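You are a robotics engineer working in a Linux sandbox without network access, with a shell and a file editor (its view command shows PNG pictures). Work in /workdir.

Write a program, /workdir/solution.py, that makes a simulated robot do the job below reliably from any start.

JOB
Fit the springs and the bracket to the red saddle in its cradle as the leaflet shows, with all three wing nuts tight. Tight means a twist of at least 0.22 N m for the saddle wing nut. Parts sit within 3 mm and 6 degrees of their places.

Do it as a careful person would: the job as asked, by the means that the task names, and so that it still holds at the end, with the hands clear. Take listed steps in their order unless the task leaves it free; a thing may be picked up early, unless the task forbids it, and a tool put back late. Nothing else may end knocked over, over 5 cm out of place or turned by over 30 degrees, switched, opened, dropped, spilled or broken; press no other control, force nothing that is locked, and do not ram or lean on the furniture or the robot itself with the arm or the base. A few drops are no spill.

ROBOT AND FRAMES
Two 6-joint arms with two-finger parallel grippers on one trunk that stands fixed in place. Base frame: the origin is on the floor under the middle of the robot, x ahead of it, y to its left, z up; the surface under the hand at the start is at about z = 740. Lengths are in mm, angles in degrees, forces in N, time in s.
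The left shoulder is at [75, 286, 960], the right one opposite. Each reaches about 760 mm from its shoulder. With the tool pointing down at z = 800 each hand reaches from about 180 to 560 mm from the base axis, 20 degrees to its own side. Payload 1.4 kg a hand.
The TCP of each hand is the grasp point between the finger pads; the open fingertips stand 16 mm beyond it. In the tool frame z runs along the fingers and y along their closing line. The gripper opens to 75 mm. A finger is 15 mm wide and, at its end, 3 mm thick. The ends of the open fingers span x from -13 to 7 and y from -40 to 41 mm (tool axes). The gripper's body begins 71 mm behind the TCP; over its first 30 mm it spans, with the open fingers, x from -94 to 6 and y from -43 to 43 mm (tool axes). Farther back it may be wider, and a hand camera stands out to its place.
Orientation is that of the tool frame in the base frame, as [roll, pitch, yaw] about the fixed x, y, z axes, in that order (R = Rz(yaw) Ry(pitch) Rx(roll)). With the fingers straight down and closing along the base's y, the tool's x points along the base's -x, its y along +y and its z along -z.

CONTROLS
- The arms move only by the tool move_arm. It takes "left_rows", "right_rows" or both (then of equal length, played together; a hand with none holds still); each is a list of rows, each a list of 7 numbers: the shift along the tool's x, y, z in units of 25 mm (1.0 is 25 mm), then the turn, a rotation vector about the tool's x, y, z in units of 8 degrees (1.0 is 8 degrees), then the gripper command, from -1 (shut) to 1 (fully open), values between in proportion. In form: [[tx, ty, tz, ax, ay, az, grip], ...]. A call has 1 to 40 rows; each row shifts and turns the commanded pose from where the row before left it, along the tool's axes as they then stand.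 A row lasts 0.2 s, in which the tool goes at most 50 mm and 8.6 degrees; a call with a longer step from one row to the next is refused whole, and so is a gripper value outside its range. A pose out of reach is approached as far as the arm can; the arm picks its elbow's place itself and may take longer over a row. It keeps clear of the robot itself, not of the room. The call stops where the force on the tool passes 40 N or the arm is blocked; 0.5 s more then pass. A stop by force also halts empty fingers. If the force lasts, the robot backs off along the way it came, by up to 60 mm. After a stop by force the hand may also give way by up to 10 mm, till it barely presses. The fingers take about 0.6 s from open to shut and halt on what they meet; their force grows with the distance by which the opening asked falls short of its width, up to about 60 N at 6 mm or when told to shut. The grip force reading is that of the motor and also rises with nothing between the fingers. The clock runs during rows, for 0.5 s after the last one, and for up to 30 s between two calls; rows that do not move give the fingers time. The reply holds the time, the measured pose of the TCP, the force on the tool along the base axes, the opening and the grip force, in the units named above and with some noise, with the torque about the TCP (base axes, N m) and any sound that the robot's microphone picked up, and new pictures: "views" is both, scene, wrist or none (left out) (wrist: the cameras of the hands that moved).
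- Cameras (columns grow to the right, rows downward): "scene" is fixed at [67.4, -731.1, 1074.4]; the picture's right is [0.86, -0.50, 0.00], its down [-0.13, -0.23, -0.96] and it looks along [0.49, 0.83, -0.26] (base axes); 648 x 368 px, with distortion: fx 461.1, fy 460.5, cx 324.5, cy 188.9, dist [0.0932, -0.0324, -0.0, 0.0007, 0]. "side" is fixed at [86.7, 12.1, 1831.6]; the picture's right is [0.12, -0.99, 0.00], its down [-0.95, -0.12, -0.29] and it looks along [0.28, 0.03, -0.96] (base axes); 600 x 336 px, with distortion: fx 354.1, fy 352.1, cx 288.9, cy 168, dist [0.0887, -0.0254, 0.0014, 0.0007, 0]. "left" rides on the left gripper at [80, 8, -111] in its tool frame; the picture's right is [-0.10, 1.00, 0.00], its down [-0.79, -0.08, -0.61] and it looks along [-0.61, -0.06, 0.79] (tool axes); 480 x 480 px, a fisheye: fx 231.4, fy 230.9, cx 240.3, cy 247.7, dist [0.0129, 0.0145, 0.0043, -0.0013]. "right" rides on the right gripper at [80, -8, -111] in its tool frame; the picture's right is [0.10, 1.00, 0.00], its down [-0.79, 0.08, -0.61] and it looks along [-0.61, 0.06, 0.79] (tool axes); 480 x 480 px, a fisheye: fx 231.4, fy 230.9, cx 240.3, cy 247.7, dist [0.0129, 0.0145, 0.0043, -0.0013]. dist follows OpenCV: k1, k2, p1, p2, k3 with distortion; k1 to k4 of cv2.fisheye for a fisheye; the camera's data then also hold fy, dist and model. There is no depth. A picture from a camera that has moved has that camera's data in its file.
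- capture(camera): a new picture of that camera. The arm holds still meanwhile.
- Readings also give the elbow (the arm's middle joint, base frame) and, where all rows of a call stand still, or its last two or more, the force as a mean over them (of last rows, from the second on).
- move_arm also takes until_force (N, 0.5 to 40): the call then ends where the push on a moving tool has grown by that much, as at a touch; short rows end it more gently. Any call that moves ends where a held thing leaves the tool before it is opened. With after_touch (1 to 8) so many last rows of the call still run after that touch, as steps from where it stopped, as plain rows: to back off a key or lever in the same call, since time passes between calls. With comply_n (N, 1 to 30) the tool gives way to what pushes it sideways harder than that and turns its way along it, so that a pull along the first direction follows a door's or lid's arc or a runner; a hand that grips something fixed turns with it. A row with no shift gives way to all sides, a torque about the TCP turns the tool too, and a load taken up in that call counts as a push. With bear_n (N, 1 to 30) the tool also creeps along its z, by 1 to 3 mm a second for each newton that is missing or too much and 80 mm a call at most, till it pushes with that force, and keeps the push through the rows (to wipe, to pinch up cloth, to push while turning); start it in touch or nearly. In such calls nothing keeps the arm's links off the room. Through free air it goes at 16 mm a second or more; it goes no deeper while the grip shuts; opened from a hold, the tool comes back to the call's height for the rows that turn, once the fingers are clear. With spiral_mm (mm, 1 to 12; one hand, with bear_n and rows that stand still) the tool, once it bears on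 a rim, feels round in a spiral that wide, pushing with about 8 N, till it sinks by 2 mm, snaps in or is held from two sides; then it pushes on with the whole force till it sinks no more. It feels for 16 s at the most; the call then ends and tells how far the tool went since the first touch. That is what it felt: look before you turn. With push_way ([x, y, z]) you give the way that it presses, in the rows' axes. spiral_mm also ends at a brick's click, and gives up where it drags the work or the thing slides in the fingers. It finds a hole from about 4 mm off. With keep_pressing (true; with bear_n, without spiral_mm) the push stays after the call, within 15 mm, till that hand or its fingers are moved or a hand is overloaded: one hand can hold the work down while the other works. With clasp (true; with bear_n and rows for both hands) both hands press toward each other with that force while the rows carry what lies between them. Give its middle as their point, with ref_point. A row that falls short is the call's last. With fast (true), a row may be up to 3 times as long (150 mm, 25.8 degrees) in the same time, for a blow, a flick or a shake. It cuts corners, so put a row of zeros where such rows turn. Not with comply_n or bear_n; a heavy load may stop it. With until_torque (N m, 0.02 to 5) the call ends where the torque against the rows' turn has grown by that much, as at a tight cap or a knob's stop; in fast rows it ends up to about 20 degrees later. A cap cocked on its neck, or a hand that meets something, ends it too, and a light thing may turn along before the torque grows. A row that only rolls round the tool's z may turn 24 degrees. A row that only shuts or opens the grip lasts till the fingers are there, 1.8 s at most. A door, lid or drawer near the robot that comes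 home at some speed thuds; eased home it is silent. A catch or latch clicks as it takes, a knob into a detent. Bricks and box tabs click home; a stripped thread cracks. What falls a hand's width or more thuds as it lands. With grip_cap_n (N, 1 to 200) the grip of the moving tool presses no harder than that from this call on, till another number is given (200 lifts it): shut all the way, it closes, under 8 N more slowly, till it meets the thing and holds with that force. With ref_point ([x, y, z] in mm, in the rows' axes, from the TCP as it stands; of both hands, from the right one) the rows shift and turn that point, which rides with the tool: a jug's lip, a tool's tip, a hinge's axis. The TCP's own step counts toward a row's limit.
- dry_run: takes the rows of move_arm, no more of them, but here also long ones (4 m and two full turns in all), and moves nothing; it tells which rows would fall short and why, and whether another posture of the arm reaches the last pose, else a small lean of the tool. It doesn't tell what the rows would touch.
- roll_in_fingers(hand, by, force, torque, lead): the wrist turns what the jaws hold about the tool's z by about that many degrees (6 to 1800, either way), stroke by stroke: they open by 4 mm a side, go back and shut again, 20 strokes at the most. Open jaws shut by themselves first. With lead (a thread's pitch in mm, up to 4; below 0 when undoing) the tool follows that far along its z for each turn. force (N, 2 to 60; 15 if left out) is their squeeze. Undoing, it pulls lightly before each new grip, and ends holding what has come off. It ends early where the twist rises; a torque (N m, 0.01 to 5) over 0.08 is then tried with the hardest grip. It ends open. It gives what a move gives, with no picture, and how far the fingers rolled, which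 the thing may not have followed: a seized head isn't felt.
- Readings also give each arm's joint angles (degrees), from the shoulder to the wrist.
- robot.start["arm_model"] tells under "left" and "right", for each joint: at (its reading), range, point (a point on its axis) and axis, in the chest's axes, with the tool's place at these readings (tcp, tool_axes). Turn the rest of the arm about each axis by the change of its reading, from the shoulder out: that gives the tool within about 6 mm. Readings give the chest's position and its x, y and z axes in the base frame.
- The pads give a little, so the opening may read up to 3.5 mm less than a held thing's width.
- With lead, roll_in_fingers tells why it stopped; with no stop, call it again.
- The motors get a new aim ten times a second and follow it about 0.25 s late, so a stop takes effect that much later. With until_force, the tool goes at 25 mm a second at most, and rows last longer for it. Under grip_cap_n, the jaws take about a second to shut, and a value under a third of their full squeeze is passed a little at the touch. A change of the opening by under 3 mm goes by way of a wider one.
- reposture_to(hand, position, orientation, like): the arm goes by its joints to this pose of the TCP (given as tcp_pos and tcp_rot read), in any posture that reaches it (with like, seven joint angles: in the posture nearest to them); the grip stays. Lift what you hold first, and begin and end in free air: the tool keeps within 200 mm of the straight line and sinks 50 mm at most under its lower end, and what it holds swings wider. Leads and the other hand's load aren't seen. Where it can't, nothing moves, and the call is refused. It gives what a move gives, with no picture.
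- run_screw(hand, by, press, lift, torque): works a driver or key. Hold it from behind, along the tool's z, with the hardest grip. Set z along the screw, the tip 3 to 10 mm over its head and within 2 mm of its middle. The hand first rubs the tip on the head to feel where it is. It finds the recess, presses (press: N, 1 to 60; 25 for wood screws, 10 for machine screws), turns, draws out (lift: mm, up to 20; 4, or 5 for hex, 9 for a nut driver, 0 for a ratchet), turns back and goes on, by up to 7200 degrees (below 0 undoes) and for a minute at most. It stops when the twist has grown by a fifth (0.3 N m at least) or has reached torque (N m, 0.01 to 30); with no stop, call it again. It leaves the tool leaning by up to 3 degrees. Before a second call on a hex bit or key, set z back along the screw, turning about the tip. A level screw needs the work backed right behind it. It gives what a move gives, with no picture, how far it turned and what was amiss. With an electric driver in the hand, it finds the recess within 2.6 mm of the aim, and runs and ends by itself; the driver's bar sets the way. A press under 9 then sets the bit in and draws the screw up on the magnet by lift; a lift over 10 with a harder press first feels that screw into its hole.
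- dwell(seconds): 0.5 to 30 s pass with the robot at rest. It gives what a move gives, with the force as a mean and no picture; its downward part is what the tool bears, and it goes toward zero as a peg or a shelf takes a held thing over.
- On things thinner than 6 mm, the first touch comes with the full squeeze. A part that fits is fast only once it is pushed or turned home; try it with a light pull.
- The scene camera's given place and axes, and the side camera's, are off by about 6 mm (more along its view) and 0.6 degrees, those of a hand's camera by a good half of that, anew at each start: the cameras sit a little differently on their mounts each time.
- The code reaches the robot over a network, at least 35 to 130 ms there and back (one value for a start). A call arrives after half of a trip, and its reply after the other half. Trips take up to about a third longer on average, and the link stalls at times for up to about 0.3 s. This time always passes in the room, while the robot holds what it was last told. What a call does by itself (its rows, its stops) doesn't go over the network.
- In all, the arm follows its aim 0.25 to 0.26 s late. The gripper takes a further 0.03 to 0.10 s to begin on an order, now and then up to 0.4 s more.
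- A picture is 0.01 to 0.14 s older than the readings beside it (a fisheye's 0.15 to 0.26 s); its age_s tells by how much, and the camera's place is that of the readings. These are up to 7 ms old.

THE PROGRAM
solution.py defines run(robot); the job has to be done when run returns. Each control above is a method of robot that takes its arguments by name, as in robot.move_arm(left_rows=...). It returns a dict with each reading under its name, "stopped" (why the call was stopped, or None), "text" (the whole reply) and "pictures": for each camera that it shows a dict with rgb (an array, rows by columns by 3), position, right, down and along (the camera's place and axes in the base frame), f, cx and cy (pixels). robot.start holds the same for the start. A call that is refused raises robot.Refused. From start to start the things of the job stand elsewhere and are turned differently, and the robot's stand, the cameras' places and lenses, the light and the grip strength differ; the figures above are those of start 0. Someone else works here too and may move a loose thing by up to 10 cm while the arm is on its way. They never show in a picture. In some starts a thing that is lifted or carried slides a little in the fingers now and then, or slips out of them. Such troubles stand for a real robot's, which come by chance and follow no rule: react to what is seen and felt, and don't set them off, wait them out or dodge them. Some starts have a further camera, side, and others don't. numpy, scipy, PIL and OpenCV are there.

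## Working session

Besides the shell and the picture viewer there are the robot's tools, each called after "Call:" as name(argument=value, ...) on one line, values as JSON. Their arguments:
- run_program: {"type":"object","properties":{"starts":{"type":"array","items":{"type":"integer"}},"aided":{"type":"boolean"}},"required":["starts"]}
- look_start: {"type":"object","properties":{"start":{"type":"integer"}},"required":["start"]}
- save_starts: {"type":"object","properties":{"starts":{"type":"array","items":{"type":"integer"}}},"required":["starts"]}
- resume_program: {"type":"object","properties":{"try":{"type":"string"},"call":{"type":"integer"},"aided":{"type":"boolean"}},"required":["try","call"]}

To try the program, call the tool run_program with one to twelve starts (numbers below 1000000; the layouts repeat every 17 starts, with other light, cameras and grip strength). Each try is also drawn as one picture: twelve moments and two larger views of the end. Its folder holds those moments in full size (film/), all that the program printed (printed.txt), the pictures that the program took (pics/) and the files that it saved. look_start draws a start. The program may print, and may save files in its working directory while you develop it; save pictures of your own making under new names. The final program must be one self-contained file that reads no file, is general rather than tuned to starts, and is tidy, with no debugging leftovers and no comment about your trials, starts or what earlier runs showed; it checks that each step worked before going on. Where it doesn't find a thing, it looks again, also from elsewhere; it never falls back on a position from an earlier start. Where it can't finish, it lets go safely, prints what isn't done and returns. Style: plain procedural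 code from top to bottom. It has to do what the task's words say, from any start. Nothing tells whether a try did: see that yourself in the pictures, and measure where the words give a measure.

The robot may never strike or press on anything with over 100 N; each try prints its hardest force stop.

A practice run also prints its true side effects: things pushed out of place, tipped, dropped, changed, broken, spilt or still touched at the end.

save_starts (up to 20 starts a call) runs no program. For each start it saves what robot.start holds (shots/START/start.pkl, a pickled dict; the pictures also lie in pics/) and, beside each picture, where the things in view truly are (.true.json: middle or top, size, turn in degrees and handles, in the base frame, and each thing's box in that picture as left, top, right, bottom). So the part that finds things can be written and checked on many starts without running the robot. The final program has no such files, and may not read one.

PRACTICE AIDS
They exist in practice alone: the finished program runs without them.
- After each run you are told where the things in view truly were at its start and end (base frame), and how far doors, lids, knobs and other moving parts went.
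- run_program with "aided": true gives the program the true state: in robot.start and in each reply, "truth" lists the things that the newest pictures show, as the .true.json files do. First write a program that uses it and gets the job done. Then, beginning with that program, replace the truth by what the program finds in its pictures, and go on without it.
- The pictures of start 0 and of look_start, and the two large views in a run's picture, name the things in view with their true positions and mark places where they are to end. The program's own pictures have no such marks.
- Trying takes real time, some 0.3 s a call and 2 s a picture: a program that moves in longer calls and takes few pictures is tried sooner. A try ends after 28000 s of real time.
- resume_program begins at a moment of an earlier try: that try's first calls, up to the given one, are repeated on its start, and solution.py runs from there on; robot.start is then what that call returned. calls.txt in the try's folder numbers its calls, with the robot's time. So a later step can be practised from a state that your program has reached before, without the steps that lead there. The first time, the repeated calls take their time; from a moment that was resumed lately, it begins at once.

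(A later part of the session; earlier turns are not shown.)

```bash
cd /workdir && wc -l src/*.py dev/*.py && ls
```

```text
   122 src/10_geometry.py
   289 src/20_camera.py
    88 src/30_bench.py
   139 src/40_parts.py
   248 src/45_finding.py
   243 src/50_motion.py
   209 src/60_plan.py
    92 src/70_survey.py
    76 src/80_handle.py
    14 dev/aid.py
    63 dev/base0.py
    10 dev/cam.py
    56 dev/e1.py
    89 dev/e2.py
    27 dev/e3.py
    13 dev/e4.py
    76 dev/e5.py
    22 dev/fake.py
    34 dev/fing.py
    46 dev/fitm.py
    39 dev/kin.py
    69 dev/lib.py
    16 dev/mont.py
     9 dev/moved.py
    30 dev/mv.py
    13 dev/patches.py
    19 dev/pecks.py
    39 dev/rec.py
    74 dev/sfm.py
     5 dev/show.py
    11 dev/stored.py
     1 dev/stored_data.py
    27 dev/t_cal.py
     6 dev/t_fake.py
    26 dev/t_find.py
    17 dev/t_ortho.py
     6 dev/t_plan.py
     9 dev/trials.py
    28 dev/truths.py
  2400 total
__pycache__
dev
pics
runs
shots
solution.py
src
start0
tmp
```

```bash
cd /workdir && cat src/00*.py src/10*.py src/20*.py 2>/dev/null
```

```text
from functools import cache, partial

import cv2
import numpy as np
from scipy.spatial.transform import Rotation

HANDS = ("left", "right")
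UP = np.array([0.0, 0.0, 1.0])


# ---------------------------------------------------------------- geometry
# A pose is a pair (position, rotation matrix). Lengths are in mm, angles in degrees.

def unit(v):
    return v / (np.linalg.norm(v, axis=-1, keepdims=True) + 1e-12)


def rot(vector):
    return cv2.Rodrigues(np.radians(np.array(vector, float)))[0]


def rotvec(matrix):
    return Rotation.from_matrix(matrix).as_rotvec(degrees=True)


def angle(a, b):
    return np.degrees(np.arccos(np.clip(unit(a) @ unit(b), -1, 1)))


def swing(a, b):
    """The shortest rotation that takes direction a to direction b."""
    return rot(unit(np.cross(a, b) + [1e-9, 0, 0]) * angle(a, b))


def compose(a, b):
    return a[0] + a[1] @ b[0], a[1] @ b[1]


def invert(pose):
    return -pose[1].T @ pose[0], pose[1].T


def apply(pose, points):
    return np.asarray(points) @ pose[1].T + pose[0]


def local(pose, points):
    return (np.asarray(points) - pose[0]) @ pose[1]


def shifted(pose, by):
    return pose[0] + by, pose[1]


def turned(pose, vector, about):
    turn = rot(vector)
    return about + turn @ (pose[0] - about), turn @ pose[1]


@cache
def pointing(yaw, tilt, roll=0):
    """Tool axes: fingers down, leaning by tilt toward the heading yaw, then rolled."""
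    return rot([0, 0, yaw]) @ rot([0, 180 - tilt, 0]) @ rot([0, 0, roll])


# ---------------------------------------------------------------- kinematics
# Joints: base turn, shoulder, elbow, wrist pitch, wrist side, roll.

BASE = {"left": np.array([60.0, 300.0, 960.0]), "right": np.array([60.0, -300.0, 960.0])}
SHOULDER, UPPER_ARM, FOREARM, ELBOW_BEND, WRIST = 20.0, 264.0, 252.24, 13.761, 74.0
TOOL = np.array([44.0, 0.0, 166.3])
JOINT_LOW = np.array([-140.0, -85.0, 19.0, -87.0, -86.0, -117.0])
JOINT_HIGH = np.array([140.0, 116.0, 172.0, 87.0, 86.0, 117.0])
LINK_WEIGHT = np.array([12.8, 8.8, 4.5, 3.4, 6.9])


def chain(hand, q):
    """The tool's pose, and a point on and the direction of each joint's axis."""
    plane = rot([0, 0, q[0]])
    pitch = np.radians([q[1], q[1] + q[2] - ELBOW_BEND, q[1] + q[2] + q[3]])
    links = np.outer(np.sin(pitch), plane[:, 0]) + np.outer(np.cos(pitch), UP)
    points = np.cumsum([BASE[hand], SHOULDER * plane[:, 0], UPPER_ARM * links[0],
                        FOREARM * links[1], WRIST * links[2], np.zeros(3)], axis=0)
    wrist = plane @ rot([0, q[1] + q[2] + q[3], 0])
    tool = wrist @ rot([q[4], 0, 0]) @ rot([0, 0, q[5]])
    axes = np.array([UP, plane[:, 1], plane[:, 1], plane[:, 1], wrist[:, 0], tool[:, 2]])
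    return (points[5] + tool @ TOOL, tool), points, axes


def forward(hand, q):
    return chain(hand, q)[0]


def inverse(hand, pose):
    """Joint angles for one pose or a stack of them; out of reach, the elbow leaves its range."""
    position, tool = pose
    w = position - tool @ TOOL - BASE[hand]
    turn = np.arctan2(w[..., 1], w[..., 0])
    cos, sin = np.cos(turn)[..., None], np.sin(turn)[..., None]
    out = cos * tool[..., 0, :] + sin * tool[..., 1, :]
    side = cos * tool[..., 1, :] - sin * tool[..., 0, :]
    pitch = np.arctan2(out[..., 2], tool[..., 2, 2]) % (2 * np.pi)
    u = np.hypot(w[..., 0], w[..., 1]) - SHOULDER - WRIST * np.sin(pitch)
    v = w[..., 2] - WRIST * np.cos(pitch)
    stretch = (u * u + v * v - UPPER_ARM ** 2 - FOREARM ** 2) / (2 * UPPER_ARM * FOREARM)
    bend = np.arccos(np.clip(stretch, -1, 1))
    shoulder = np.arctan2(u, v) - np.arctan2(FOREARM * np.sin(bend), UPPER_ARM + FOREARM * np.cos(bend))
    elbow = bend + np.radians(ELBOW_BEND)
    return np.degrees(np.stack([turn, shoulder, elbow - np.maximum(stretch - 1, 0), pitch - shoulder - elbow,
                                -np.arcsin(np.clip(side[..., 2], -1, 1)),
                                np.arctan2(side[..., 0], side[..., 1])], axis=-1))


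def gravity_torque(hand, q):
    """The torque (N m) that the arm's weight puts on each joint."""
    (_, tool), points, axes = chain(hand, q)
    centres = np.vstack([(points[1:5] + points[2:6]) / 2, points[5] + tool @ [5, 0, 70]])
    borne = np.triu(np.ones((6, 5)), -1) * LINK_WEIGHT
    lever = borne @ centres - borne.sum(1)[:, None] * points
    return (lever[:, 0] * axes[:, 1] - lever[:, 1] * axes[:, 0]) / 1000


# ---------------------------------------------------------------- true hand and camera poses
# The readings come from the motors. Each arm's errors are one vector: six joint offsets, six
# flexes (degrees per N m), six backlashes, the camera's shift and turn on its mount, and the
# shift of the whole arm.

MOUNT = {"left": (np.array([80.3, 8.0, -111.0]), rot([-28.44, -31.36, 91.78])),
         "right": (np.array([80.3, -8.0, -111.0]), rot([-30.56, -27.70, 81.11]))}
USUAL_ERROR = np.r_[np.zeros(6), 0, 0.055, 0.045, 0.4, 1.3, 0, 0.14, 0.02, 0, 0, 0.08, 0.06, np.zeros(9)]
ERROR_SPREAD = np.r_[0.5, 0.5, 0.5, 4, 4, 4, 1e-3, 0.015, 0.015, 0.06, 0.25, 1e-3,
                     0.03, 0.01, 1e-3, 1e-3, 0.02, 0.02, 4, 2, 4, 0.3, 0.3, 0.3, 50, 50, 50]
MIDDLE_POSTURE = np.array([0.0, 25, 85, 70, 0, 0])
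TIP = 16.0
FULL_OPENING = 75.0
# Cuts through a finger, as (z, x of its front, x of its back, thickness).
FINGER_SECTIONS = [(TIP, 5.6, -6.5, 3.0), (-4, 6.0, -23, 6.4), (-42, 7.0, -55, 19.0), (-60, 8.0, -70, 21.5)]

arms = {hand: {"error": USUAL_ERROR.copy(), "slack": 0, "opening": FULL_OPENING, "held": None} for hand in HANDS}


def true_tool(hand, q, slack, error):
    """slack tells, from -1 to 1, where in its backlash each motor stands."""
    bent = q + error[:6] + error[6:12] * gravity_torque(hand, q) - error[12:18] * slack
    return shifted(forward(hand, bent), error[24:])


def true_mount(hand, error):
    return MOUNT[hand][0] + error[18:21], rot(error[21:24]) @ MOUNT[hand][1]


def project(picture, points, camera=None):
    x = local(camera or picture["camera"], points)
    r = np.hypot(x[..., 0], x[..., 1]) + 1e-9
    theta = np.arctan2(r, x[..., 2])
    scale = theta * np.polyval(picture["lens"], theta * theta) / r
    return picture["middle"] + picture["focus"] * scale[..., None] * x[..., :2]


def lens_rays(picture, pixels):
    """Directions, in the camera's own axes, in which these pixels look."""
    xy = (pixels - picture["middle"]) / picture["focus"]
    bent = np.linalg.norm(xy, axis=-1, keepdims=True) + 1e-9
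    theta = bent
    for _ in range(6):
        theta = bent / np.polyval(picture["lens"], theta * theta)
    return np.concatenate([np.sin(theta) * xy / bent, np.cos(theta)], axis=-1)


def on_level(picture, pixels, z):
    eye, axes = picture["camera"]
    rays = lens_rays(picture, np.asarray(pixels, float)) @ axes.T
    return eye + rays * (z - eye[2]) / np.minimum(rays[..., 2:], -1e-3)


def sample(image, pixels, method=cv2.INTER_LINEAR):
    pixels = np.asarray(pixels, np.float32)
    if pixels.ndim == 2:
        return np.concatenate([cv2.remap(image, pixels[None, first:first + 30000], None, method)[0]
                               for first in range(0, len(pixels), 30000)])
    return cv2.remap(image, pixels, None, method)


def colours(picture, pixels, method=cv2.INTER_LINEAR):
    return sample(picture["smooth"], pixels, method) / np.float32(255 * 128)


def open_view(picture):
    """Mask of the pixels that show the room and not the gripper or the lens's rim."""
    mask = np.zeros(picture["rgb"].shape[:2], np.uint8)
    cv2.circle(mask, tuple(int(v) for v in picture["middle"]), int(1.1 * picture["focus"][0]), 1, -1)
    mount = true_mount(picture["hand"], arms[picture["hand"]]["error"])
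    pieces = [[(x, y, -58) for x in (8, -90) for y in np.linspace(-60, 60, 9)]
              + [(8, -60, -100), (8, 60, -100), (-10, -45, -190), (-10, 45, -190)]]
    for side in (-1, 1):
        for pair in zip(FINGER_SECTIONS, FINGER_SECTIONS[1:]):
            pieces.append([(x, side * (picture["width"] / 2 + y), z)
                           for z, front, back, thick in pair for x in (front, back) for y in (0, thick)])
    for corners in pieces:
        hull = cv2.convexHull(np.int32(16 * project(picture, np.array(corners), mount)))
        cv2.fillConvexPoly(mask, hull, 0, shift=4)
    return cv2.erode(mask, np.ones((3, 3)), borderValue=0)


def locate_picture(picture):
    hand = picture["hand"]
    error = arms[hand]["error"]
    picture["tool"] = true_tool(hand, picture["q"], picture["slack"], error)
    picture["camera"] = compose(picture["tool"], true_mount(hand, error))
    picture["open"] = open_view(picture)


def make_picture(hand, shot, q, slack, width):
    picture = {"hand": hand, "q": q, "slack": slack, "width": width, "rgb": shot["rgb"],
               "smooth": cv2.GaussianBlur(np.uint16(shot["rgb"]) * 128, (0, 0), 0.6),
               "middle": np.array([shot["cx"], shot["cy"]]), "focus": np.array([shot["f"], shot["fy"]]),
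               "lens": np.r_[np.asarray(shot["dist"])[::-1], 1.0]}
    locate_picture(picture)
    return picture


# ---------------------------------------------------------------- fitting outlines to pictures
# An outline is a list of (points, tangents, outward directions, channel). The channel tells that
# the thing is "dark" or "red" against its surroundings; with "colour" any change counts as an edge.

def polyline(corners, spacing):
    """Evenly spread points along a line through the corners, and their tangents."""
    corners = np.array(corners, float)
    points, tangents = [], []
    for a, b in zip(corners, corners[1:]):
        n = max(1, int(round(np.linalg.norm(b - a) / spacing)))
        points.append(a + (np.arange(n)[:, None] + 0.5) / n * (b - a))
        tangents.append(np.tile(unit(b - a), (n, 1)))
    return np.vstack(points), np.vstack(tangents)


def find_edges(picture, points, tangents, outward, channel, reach):
    """For each point: how far off its edge lies (px), how strong it is, and that distance's gradient."""
    steps = np.vstack([np.zeros(3), 0.05 * np.eye(3)])
    pixels = project(picture, points[:, None] + steps)
    slope = (pixels[:, 1:] - pixels[:, :1]) / 0.05
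    along = np.einsum("ni,nij->nj", tangents, slope)
    normal = unit(along[:, ::-1] * [1, -1])
    normal *= np.where(np.einsum("ni,nij,nj->n", outward, slope, normal) < 0, -1, 1)[:, None]
    offsets = np.arange(-reach - 1, reach + 1.01, 0.5)
    line = pixels[:, :1] + offsets[:, None] * normal[:, None]
    profile = colours(picture, line, cv2.INTER_CUBIC)
    if channel != "colour":
        profile = profile @ [1.5, -2.5, 0.8] if channel == "red" else -np.log(profile[..., :2].mean(2) + 0.3)
    drop = profile[:, :-2] - profile[:, 2:]
    if channel == "colour":
        drop = np.linalg.norm(drop, axis=2) / (profile.mean((1, 2))[:, None] + 0.3)
    visible = sample(picture["open"], line, cv2.INTER_NEAREST)
    before, peak, after = drop[:, :-2], drop[:, 1:-1], drop[:, 2:]
    merit = np.where((peak >= before) & (peak > after), np.maximum(peak, 0), 0) * visible[:, :-4] * visible[:, 4:]
    best = (np.arange(len(points)), (np.sqrt(merit) * np.exp(-0.5 * (offsets[2:-2] / reach) ** 2)).argmax(1))
    fine = 0.25 * (before[best] - after[best]) / np.minimum(before[best] - 2 * peak[best] + after[best], -1e-6)
    strength = np.where(visible[:, len(offsets) // 2] > 0, merit[best], np.nan)
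    return offsets[2:-2][best[1]] + np.clip(fine, -0.25, 0.25), strength, np.einsum("nij,nj->ni", slope, normal)


def fit_pose(outline, pose, pictures, spread, reaches, prior=None, axes=np.eye(3)):
    """Move a thing till its outline lies on the pictures' edges.

    outline(eye) gives the outline in the thing's frame. spread tells how far the thing may shift
    and turn from the prior pose, along the given axes. Returns the pose and the share of the
    visible outline that lies on an edge."""
    prior = prior or pose
    hold = np.kron(np.eye(2), axes.T) / np.array(spread, float)[:, None]
    support = 0.0
    for reach in reaches:
        rows, misses = [hold], [hold @ np.r_[prior[0] - pose[0], rotvec(prior[1] @ pose[1].T)]]
        found = total = 0
        for picture in pictures:
            for points, tangents, outward, channel in outline(local(pose, picture["camera"][0])):
                if len(points) == 0:
                    continue
                arm = points @ pose[1].T
                miss, strength, slope = find_edges(picture, pose[0] + arm, tangents @ pose[1].T,
                                                   outward @ pose[1].T, channel, reach)
                trust = np.clip(np.nan_to_num(strength) / 0.12 - 0.15, 0, 1)
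                scale = 0.2 * reach
                weight = trust / np.sqrt(1 + (miss / (1.5 * scale)) ** 2) / (2 * scale)
                rows.append(weight[:, None] * np.c_[slope, np.radians(np.cross(arm, slope))])
                misses.append(weight * miss)
                found += (np.sqrt(trust) * np.exp(-miss ** 2)).sum()
                total += np.isfinite(strength).sum()
        step = np.linalg.lstsq(np.vstack(rows), np.concatenate(misses), rcond=None)[0]
        pose = pose[0] + step[:3], rot(step[3:]) @ pose[1]
        support = found / max(total, 20)
    return pose, support


# ---------------------------------------------------------------- self-calibration

def finger_outline(width):
    outline = []
    for side in (-1, 1):
        corners = np.array([(-35, 0.95, -18), (-15.8, 0.65, 4.5), (-6.3, 0.15, TIP), (5.5, 0.15, TIP),
                            (5.5, 2.83, TIP), (5.65, 6.25, -4)])
        corners[:, 1] = side * (corners[:, 1] + width / 2)
        points, tangents = polyline(corners, 2.0)
        outward = side * np.cross(tangents, [-0.6, 0, 0.8])
        outline.append((points, tangents, outward, "dark"))
    return outline


def fingertips_seen(pictures):
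    """Where the middle between the open fingertips lies in the frame of their hand's camera."""
    bare = dict(pictures[0], camera=MOUNT[pictures[0]["hand"]], open=np.ones_like(pictures[0]["open"]),
                smooth=np.sort([picture["smooth"] for picture in pictures], axis=0)[int(0.7 * len(pictures))])
    outline = finger_outline(FULL_OPENING)
    pose, _ = fit_pose(lambda eye: outline, (np.zeros(3), np.eye(3)), [bare],
                       [5, 3, 5, 0.3, 0.3, 0.3], [24, 18, 14, 10, 6, 4, 2, 1.5])
    return local(bare["camera"], apply(pose, [0, 0, TIP]))


def level_grid(low, high, z, step=1.0):
    x, y = np.meshgrid(np.arange(low[0], high[0], step), np.arange(low[1], high[1], step), indexing="ij")
    return np.stack([x, y, np.full_like(x, z)], axis=-1)


def bench_features(picture):
    """SIFT features of the picture laid flat on the bench: their rays, looks and rough places."""
    eye = picture["camera"][0]
    grid = level_grid(eye[:2] - [150, 350], eye[:2] + [400, 350], BOARD_TOP)
    pixels = project(picture, grid)
    flat = np.uint8(sample(picture["rgb"], pixels, cv2.INTER_CUBIC) @ np.float32([0, 0.4, 0.6]))
    mask = sample(cv2.erode(picture["open"], np.ones((19, 19))), pixels, cv2.INTER_NEAREST)
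    sift = cv2.SIFT_create(1500, contrastThreshold=0.015)
    spots = {spot.pt: cv2.KeyPoint(*spot.pt, spot.size, 0, 0, spot.octave)
             for spot in sift.detect(flat, mask) if spot.size < 14}
    spots, looks = sift.compute(flat, list(spots.values()))
    if len(spots) < 10:
        return None
    places = grid[0, 0] + np.array([(spot.pt[1], spot.pt[0], 0) for spot in spots])
    return unit(local(picture["camera"], places)), np.sqrt(looks / looks.sum(1, keepdims=True)), np.float32(places)


def match_features(pictures):
    """Pairs of picture numbers, and the two rays that see the same spot in them."""
    features = [(i, f) for i, f in enumerate(map(bench_features, pictures)) if f]
    pairs, rays = [], []
    for n, (i, a) in enumerate(features):
        for j, b in features[:n]:
            apart = np.maximum(np.abs(a[2][:, :1] - b[2][:, 0]), np.abs(a[2][:, 1:2] - b[2][:, 1])) > 80
            unlike = 1 - a[1] @ b[1].T + apart
            best = unlike.argmin(1)
            first, second = np.partition(unlike, 1, axis=1)[:, :2].T
            good = (unlike.min(0)[best] == first) & (first < 0.09) & (first < 0.56 * second)
            pairs += [(i, j)] * int(good.sum())
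            rays.append(np.stack([a[0][good], b[0][best[good]]], axis=1))
    return np.array(pairs), np.vstack(rays)


def calibrate(pictures, matches, scales, surface=None):
    """Find both arms' errors, so that the fingertips are where they are seen and rays to the same
    spot meet; with surface, which gives the bench's height at any place, they meet on the bench.
    Returns the pictures that agree with the others."""
    tips = {hand: fingertips_seen([p for p in pictures if p["hand"] == hand]) for hand in HANDS}
    pairs, rays = matches

    def sight_lines(errors):
        cameras = [compose(true_tool(p["hand"], p["q"], p["slack"], errors[p["hand"]]),
                           true_mount(p["hand"], errors[p["hand"]])) for p in pictures]
        return (np.array([camera[0] for camera in cameras])[pairs],
                (np.array([camera[1] for camera in cameras])[pairs] @ rays[..., None])[..., 0])

    def landings(eyes, seen, z):
        return eyes + seen * (z - eyes[..., 2:]) / seen[..., 2:]

    def misfits(x):
        errors = dict(zip(HANDS, x.reshape(2, -1)))
        eyes, seen = sight_lines(errors)
        baseline = unit(eyes[:, :1] - eyes[:, 1:])
        normals = np.cross(baseline, seen)
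        gaps = (normals[:, 0] * seen[:, 1]).sum(1) / np.sqrt((normals ** 2).sum((1, 2))) * pictures[0]["focus"][0]
        parallax = (np.diff(landings(eyes, seen, levels), axis=1) * baseline).sum((1, 2)) * seen[:, :, 2].prod(1)
        fingers = [local(true_mount(hand, errors[hand]), [0, 0, TIP]) - tips[hand] for hand in HANDS]
        drift = [true_tool(hand, MIDDLE_POSTURE, 0, errors[hand])[0] - forward(hand, MIDDLE_POSTURE)[0]
                 for hand in HANDS]
        return np.r_[gaps, parallax[flat], np.ravel(fingers) / 0.1, np.ravel(drift) / 5,
                     ((x.reshape(2, -1) - USUAL_ERROR) / ERROR_SPREAD).ravel()]

    x = np.concatenate([arms[hand]["error"] for hand in HANDS])
    levels, flat = 0.0, np.zeros(len(pairs), bool)
    if surface:
        eyes, seen = sight_lines(dict(zip(HANDS, x.reshape(2, -1))))
        levels = surface(landings(eyes, seen, BOARD_TOP).mean(1))[:, None, None]
        apart = np.linalg.norm(np.diff(landings(eyes, seen, levels), axis=1), axis=(1, 2))
        flat = (levels.ravel() < BOARD_TOP + 7) & (apart < 1 + 0.05 * np.linalg.norm(eyes[:, 0] - eyes[:, 1], axis=1))
    count = len(pairs) + flat.sum()
    free = np.flatnonzero(np.tile(ERROR_SPREAD, 2) > 2e-3)
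    for scale in scales:
        now = misfits(x)
        slopes = np.array([(misfits(x + 0.01 * np.eye(len(x))[k]) - now) / 0.01 for k in free]).T
        weight, step = np.ones(len(now)), np.zeros(len(free))
        for _ in range(5):
            gaps = (now + slopes @ step)[:count]
            weight[:count] = 1 / (1 + (gaps / scale) ** 2) / (1 + scale) ** 2
            step = np.linalg.solve((slopes.T * weight) @ slopes, -slopes.T @ (now * weight))
        x[free] += step
    for hand, error in zip(HANDS, x.reshape(2, -1)):
        arms[hand]["error"] = error
    for picture in pictures:
        locate_picture(picture)
    gaps = np.abs(gaps[:len(pairs)])
    return [p for i, p in enumerate(pictures) if np.median(np.r_[gaps[(pairs == i).any(1)], 0]) < 1.5]
```

```bash
cd /workdir && cat src/30*.py src/40*.py
```

```text
# ---------------------------------------------------------------- the saddle and the bench round it
# The saddle's frame lies on the floor under its middle, with the nose toward -y.

TABLE_TOP, BOARD_TOP, CRADLE_TOP, PAN_TOP, RIM_TOP, STUD_TOP = 740.0, 749.0, 752.0, 758.0, 769.0, 822.0
TABLE_FRONT, TABLE_BACK = -191.0, 318.0
SADDLE_CIRCLES = [(60.7, 94.3), (-116.7, 39.8)]
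STUDS = np.array([[58.0, 61.5], [-58.0, 61.5], [0.0, -123.5]])
PEGS = [(0, -162)] + [(side * x, y) for x, y in ((45, -130), (103, 59), (43, 152)) for side in (-1, 1)]
# Blocks as (x from, x to, y from, y to, top): the cradle, the parts board and its three ridges.
BLOCKS = [(-111, 111, -178, 178, CRADLE_TOP), (-147, 171, -405, -214, BOARD_TOP)] + [
    (-64, -34, y - 4, y + 4, 757.0) for y in (-373.5, -309.5, -245.5)]
# Room left to the neighbouring jobs, and the leaflets, which lean back from LEAFLET_FOOT.
NEIGHBOURS = [(-15, 130, -770, -620, 900), (-80, 100, -900, -790, 800), (-152, -38, 438, 750, 805),
              (0, 170, 458, 545, 950), (-35, 450, 600, 750, 1020)]
LEAFLETS, LEAFLET_FOOT = [(-212, 212), (-900, -474)], 125.0
MAP_LOW, MAP_HIGH = np.array([-350.0, -900.0]), np.array([450.0, 750.0])

bench = {"stacks": [PAN_TOP] * 3}


def saddle_rim(count=90):
    """Points round the saddle's rim, and their outward directions."""
    (rear, big), (nose, small) = SADDLE_CIRCLES
    lean = np.arcsin((big - small) / (rear - nose))
    back, front = np.linspace(-lean, np.pi + lean, count // 2), np.linspace(np.pi + lean, 2 * np.pi - lean, count // 6)
    share = np.linspace(0, 1, count // 6 + 2)[1:-1]
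    turn = np.r_[back, 0 * share + back[-1], front, 0 * share + front[-1]]
    blend = np.r_[0 * back, share, 0 * front + 1, 1 - share]
    outward = np.c_[np.cos(turn), np.sin(turn), 0 * turn]
    centres = np.c_[0 * blend, rear + blend * (nose - rear), 0 * blend + RIM_TOP]
    return centres + outward * (big + blend * (small - big))[:, None], outward


def saddle_outline(eye):
    points, outward = saddle_rim()
    far = (unit(points - eye) * outward).sum(1) > -0.05
    return [(points[far], np.cross(UP, outward[far]), outward[far], "red")]


def map_bench():
    """Height maps of the fixed things, 1 mm a cell, in the saddle's frame: as they are, and a little shrunk."""
    x, y, heights = np.moveaxis(np.float32(level_grid(MAP_LOW, MAP_HIGH, TABLE_TOP)), 2, 0)
    heights = np.ascontiguousarray(heights)
    heights[(x < TABLE_FRONT) | (x > TABLE_BACK)] = 0
    for x0, x1, y0, y1, top in BLOCKS + NEIGHBOURS:
        heights[(x >= x0) & (x <= x1) & (y >= y0) & (y <= y1)] = top
    for y0, y1 in LEAFLETS:
        sheet = (x >= LEAFLET_FOOT) & (y >= y0) & (y <= y1)
        heights[sheet] = np.minimum(TABLE_TOP + 33 + 1.6 * (x[sheet] - LEAFLET_FOOT), 1020)
    rim = np.int32(saddle_rim()[0][:, :2] - MAP_LOW + 0.5)[:, ::-1]
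    cv2.fillConvexPoly(heights, rim, PAN_TOP)
    cv2.polylines(heights, [rim], True, RIM_TOP, 4)
    for x, y in np.int32(np.array(PEGS) - MAP_LOW):
        cv2.circle(heights, (y, x), 7, RIM_TOP + 1, -1)
    bench.update(heights=heights, ground=cv2.erode(np.maximum(heights, TABLE_TOP), np.ones((5, 5))))


def height_at(points, heights=None):
    cells = np.clip(local(bench["frame"], points)[..., :2], MAP_LOW, MAP_HIGH - 1) - MAP_LOW + 0.5
    return (bench["heights"] if heights is None else heights)[cells[..., 0].astype(int), cells[..., 1].astype(int)]


def place_shape(polygon, votes, grid, least):
    """The pose on the floor at which the votes are highest within the polygon and lowest round it."""
    step, pose = grid[1, 0, 0] - grid[0, 0, 0], None
    for yaw in range(0, 360, 4):
        shape = np.zeros((81, 81), np.float32)
        cv2.fillPoly(shape, [np.int32((polygon @ rot(yaw * UP)[:2, :2].T)[:, ::-1] / step + 40.5)], 1)
        border = cv2.dilate(shape, np.ones((11, 11))) - shape
        score = cv2.filter2D(np.float32(votes), -1, (shape / shape.sum() - border / border.sum()) / 2)
        if score.max() > least:
            least, pose = score.max(), (grid.reshape(-1, 3)[score.argmax()] * [1, 1, 0], rot(yaw * UP))
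    return pose


def find_saddle(pictures):
    """The saddle's rough pose: where its shape best covers the red in the pictures, or None."""
    grid = level_grid([0, -700], [900, 800], RIM_TOP - 8, 5.0)
    votes, seen = 0.0, 0.2
    for picture in pictures:
        pixels = project(picture, grid)
        red, green, blue = np.moveaxis(colours(picture, pixels) + 0.02, 2, 0)
        weight = sample(picture["open"], pixels, cv2.INTER_NEAREST) * unit(grid - picture["camera"][0])[..., 2] ** 2
        votes = votes + 10 * weight * np.where((red > 1.4 * green) & (red * blue > 1.35 * green ** 2), 1, -1)
        seen = seen + 10 * weight
    return place_shape(saddle_rim()[0][:, :2], votes / seen, grid, 0.4)


# ---------------------------------------------------------------- the parts' shapes
# A part's frame lies in the middle of its underside, as fitted. Its round body is a list of tubes:
# (inner radius, outer radius below, outer radius above, z from, z to).

TUBES = {"pad": [(4.4, 16, 16, 0, 7), (4.4, 9.5, 9.5, 7, 10.5), (4.4, 9.5, 7.3, 10.5, 13)],
         "spring": [(10.5, 14, 14, 0, 40)],
         "spacer": [(10.3, 13, 13, 0, 43)],
         "cup": [(4.4, 7.3, 9.5, 0, 2.5), (4.4, 9.5, 9.5, 2.5, 7), (4.4, 15.5, 15.5, 7, 10)],
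         "bracket": [(9, 11.2, 11.2, 4, 74)],
         "washer": [(4.5, 11, 11, 0, 2)],
         "nut": [(3.9, 8.5, 7.15, 0, 11)],
         "block": [(3, 17, 17, 0, 72)],
         "stud": [(0, 4, 4, -20, -1), (0, 4, 3, -1, 0)]}
WING = np.array([(7.5, 3.3), (15, 6.5), (19.5, 10), (20.5, 21), (18.5, 23), (14, 23), (11.5, 20.5), (7, 11)])
WING_THICKNESS, PLATE_THICKNESS = 3.8, 4.0
POST = np.array([0.0, -8.5])
PLATE = np.array([(15, -130), (15, 55), (74, 55), (74, 85), (-74, 85), (-74, 55), (-15, 55), (-15, -130)], float)

TWO_WAY = ("spring", "spacer", "washer")

parts = []


def within(polygon, u, v):
    inside = np.zeros(np.shape(u), bool)
    for (u0, v0), (u1, v1) in zip(polygon, np.roll(polygon, 1, axis=0)):
        if v0 != v1:
            inside ^= ((v0 > v) != (v1 > v)) & (u < u0 + (v - v0) * (u1 - u0) / (v1 - v0))
    return inside


def solid(kind, points):
    x, y, z = np.moveaxis(points, -1, 0)
    r = np.hypot(x, y)
    inside = np.zeros(r.shape, bool)
    for hole, below, above, z0, z1 in TUBES[kind]:
        inside |= (z >= z0) & (z <= z1) & (r >= hole) & (r <= below + (z - z0) / (z1 - z0) * (above - below))
    if kind == "nut":
        inside |= (np.abs(y) < WING_THICKNESS / 2) & within(WING, np.abs(x), z)
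    if kind == "bracket":
        inside |= (z >= 0) & (z <= PLATE_THICKNESS) & within(PLATE, x, y)
    return inside


def circle(count):
    turn = np.arange(count) * 2 * np.pi / count
    return np.c_[np.cos(turn), np.sin(turn), 0 * turn]


@cache
def skin(kind, spacing):
    """Points all over a part's surface."""
    points = []
    for hole, below, above, z0, z1 in TUBES[kind]:
        corners = [(hole, z0), (below, z0), (above, z1), (hole, z1)]
        for r, z in np.vstack([corners, polyline(corners + corners[:1], spacing)[0]]):
            points.append(r * circle(int(6.3 * r / spacing) + 4) + z * UP)
    if kind in ("nut", "bracket"):
        polygon = WING if kind == "nut" else PLATE
        flat = level_grid(polygon.min(0), polygon.max(0), 0, spacing).reshape(-1, 3)[:, :2]
        flat = np.vstack([flat[within(polygon, *flat.T)], polygon, polyline([*polygon, polygon[0]], spacing)[0]])
        if kind == "nut":
            points += [np.insert(flat * [side, 1], 1, y * WING_THICKNESS / 2, axis=1)
                       for side in (-1, 1) for y in np.linspace(-1, 1, int(WING_THICKNESS / spacing) + 2)]
            points.append(below * circle(24) + z1 * UP)
        else:
            points += [np.insert(flat, 2, z, axis=1) for z in (0, PLATE_THICKNESS)]
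    return np.vstack(points)


def height_of(kind):
    return WING[:, 1].max() if kind == "nut" else TUBES[kind][-1][4]


def middle(part):
    return apply(part["pose"], UP * height_of(part["kind"]) / 2)


def part_outline(kind, eye):
    """The edges of a part that show from eye: a dark part's contour, and a metal part's rims too."""
    channel = {"pad": "dark", "bracket": "dark"}.get(kind, "colour")
    edges = []
    for hole, below, above, z0, z1 in TUBES[kind]:
        for r, z, face in ((below, z0, -1), (above, z1, 1)):
            ring = circle(int(2 * r) + 8)
            sight = unit(eye - r * ring - z * UP)
            end_shows = face * sight[:, 2] > 0
            side_shows = (sight * (ring + UP * (below - above) / (z1 - z0))).sum(1) > 0
            rim = end_shows & (channel == "colour") & (kind != "stud")
            keep = rim | ((end_shows != side_shows) & (channel == "dark" or z1 - z0 > 3 or kind == "stud"))
            edges.append(np.c_[r * ring + z * UP, np.cross(UP, ring), ring + 0.3 * face * UP, rim][keep])
            ring = circle(int(2 * hole) + 8)
            if rim.all() and face * sight[0, 2] > 0.3:
                edges.append(np.c_[hole * ring + z * UP, np.cross(UP, ring), 0.3 * face * UP - ring, ring[:, 2] + 1])
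        for side in (-1, 1) if z1 - z0 > 3 and np.hypot(*eye[:2]) > 0.25 * abs(eye[2]) else ():
            out = rot(UP * side * np.degrees(np.arccos(min(1, below / np.hypot(*eye[:2]))))) @ unit(eye * [1, 1, 0])
            points, tangents = polyline([below * out + z0 * UP, above * out + z1 * UP], 2.5)
            edges.append(np.c_[points, tangents, 0 * points + out, 0 * points[:, 0]])
    if kind == "nut":
        for side in (-1, 1):
            points, tangents = polyline(np.insert(WING * [side, 1], 1, 0, axis=1), 2.5)
            out = side * np.cross([0, 1, 0], tangents)
            face = -np.sign(((eye - points) * out).sum(1) * eye[1])[:, None] * np.array([0, 1, 0])
            edges.append(np.c_[points + face * WING_THICKNESS / 2, tangents, out + face, 0 * points[:, 0]])
    if kind == "bracket":
        lines = [polyline(np.insert([*PLATE, PLATE[0]], 2, 0, axis=1), 5)]
        lines += [(5 * circle(12) + [*(hole - POST), 0], np.cross(circle(12), UP)) for hole in STUDS]
        for points, tangents in lines:
            out = np.cross(tangents, UP)
            face = -np.sign(((eye - points) * out).sum(1))[:, None] * UP
            edges.append(np.c_[points + (face + UP) * PLATE_THICKNESS / 2, tangents, out + face, 0 * points[:, 0]])
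    points, tangents, outward, rim = np.split(np.vstack(edges), [3, 6, 9], axis=1)
    steps = np.r_[0.3, 0.7, np.arange(1.2, 110 if kind == "bracket" else 45, 1.2)]
    sight = unit(eye - points)[:, None] * steps[:, None]
    beside = (points + 0.5 * unit(outward))[:, None]
    keep = ~solid(kind, beside + sight).any(1) & ((rim[:, 0] > 0) | ~solid(kind, beside - sight).any(1))
    keep &= ~solid(kind, points + 0.2 * outward * [-1, -1, 1]) | (rim[:, 0] == 0)
    return [(points[keep], tangents[keep], outward[keep], channel)]


def map_obstacles(without=(0, 0), wary=False):
    """Bring the height maps up to date: with every thing as it is, and with every thing widened.
    What stands at the place without is left out; wary allows for parts that are not known."""
    heights = bench["heights"].copy()
    spared = local(bench["frame"], [*without[:2], 0])[:2]
    for stud in STUDS[np.linalg.norm(STUDS - spared, axis=1) > 8]:
        cv2.circle(heights, np.int32(stud - MAP_LOW + 0.5)[::-1].tolist(), 4, STUD_TOP, -1)
    for part in parts:
        if np.linalg.norm(local(bench["frame"], part["pose"][0])[:2] - spared) > 8:
            points = local(bench["frame"], apply(part["pose"], skin(part["kind"], 0.8)))
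            cells = np.int32(np.clip(points[:, :2], MAP_LOW, MAP_HIGH - 1) - MAP_LOW + 0.5)
            np.maximum.at(heights, tuple(cells.T), np.float32(points[:, 2]))
    if wary:
        y = np.arange(MAP_LOW[1], MAP_HIGH[1])
        heights = np.maximum(heights, np.float32(TABLE_TOP + np.where((y < -430) | (y > 170), 75, 53)))
    bench["near"] = cv2.dilate(heights, np.ones((5, 5)))
    bench["wide"] = cv2.dilate(heights, cv2.getStructuringElement(cv2.MORPH_ELLIPSE, (23, 23)))
```

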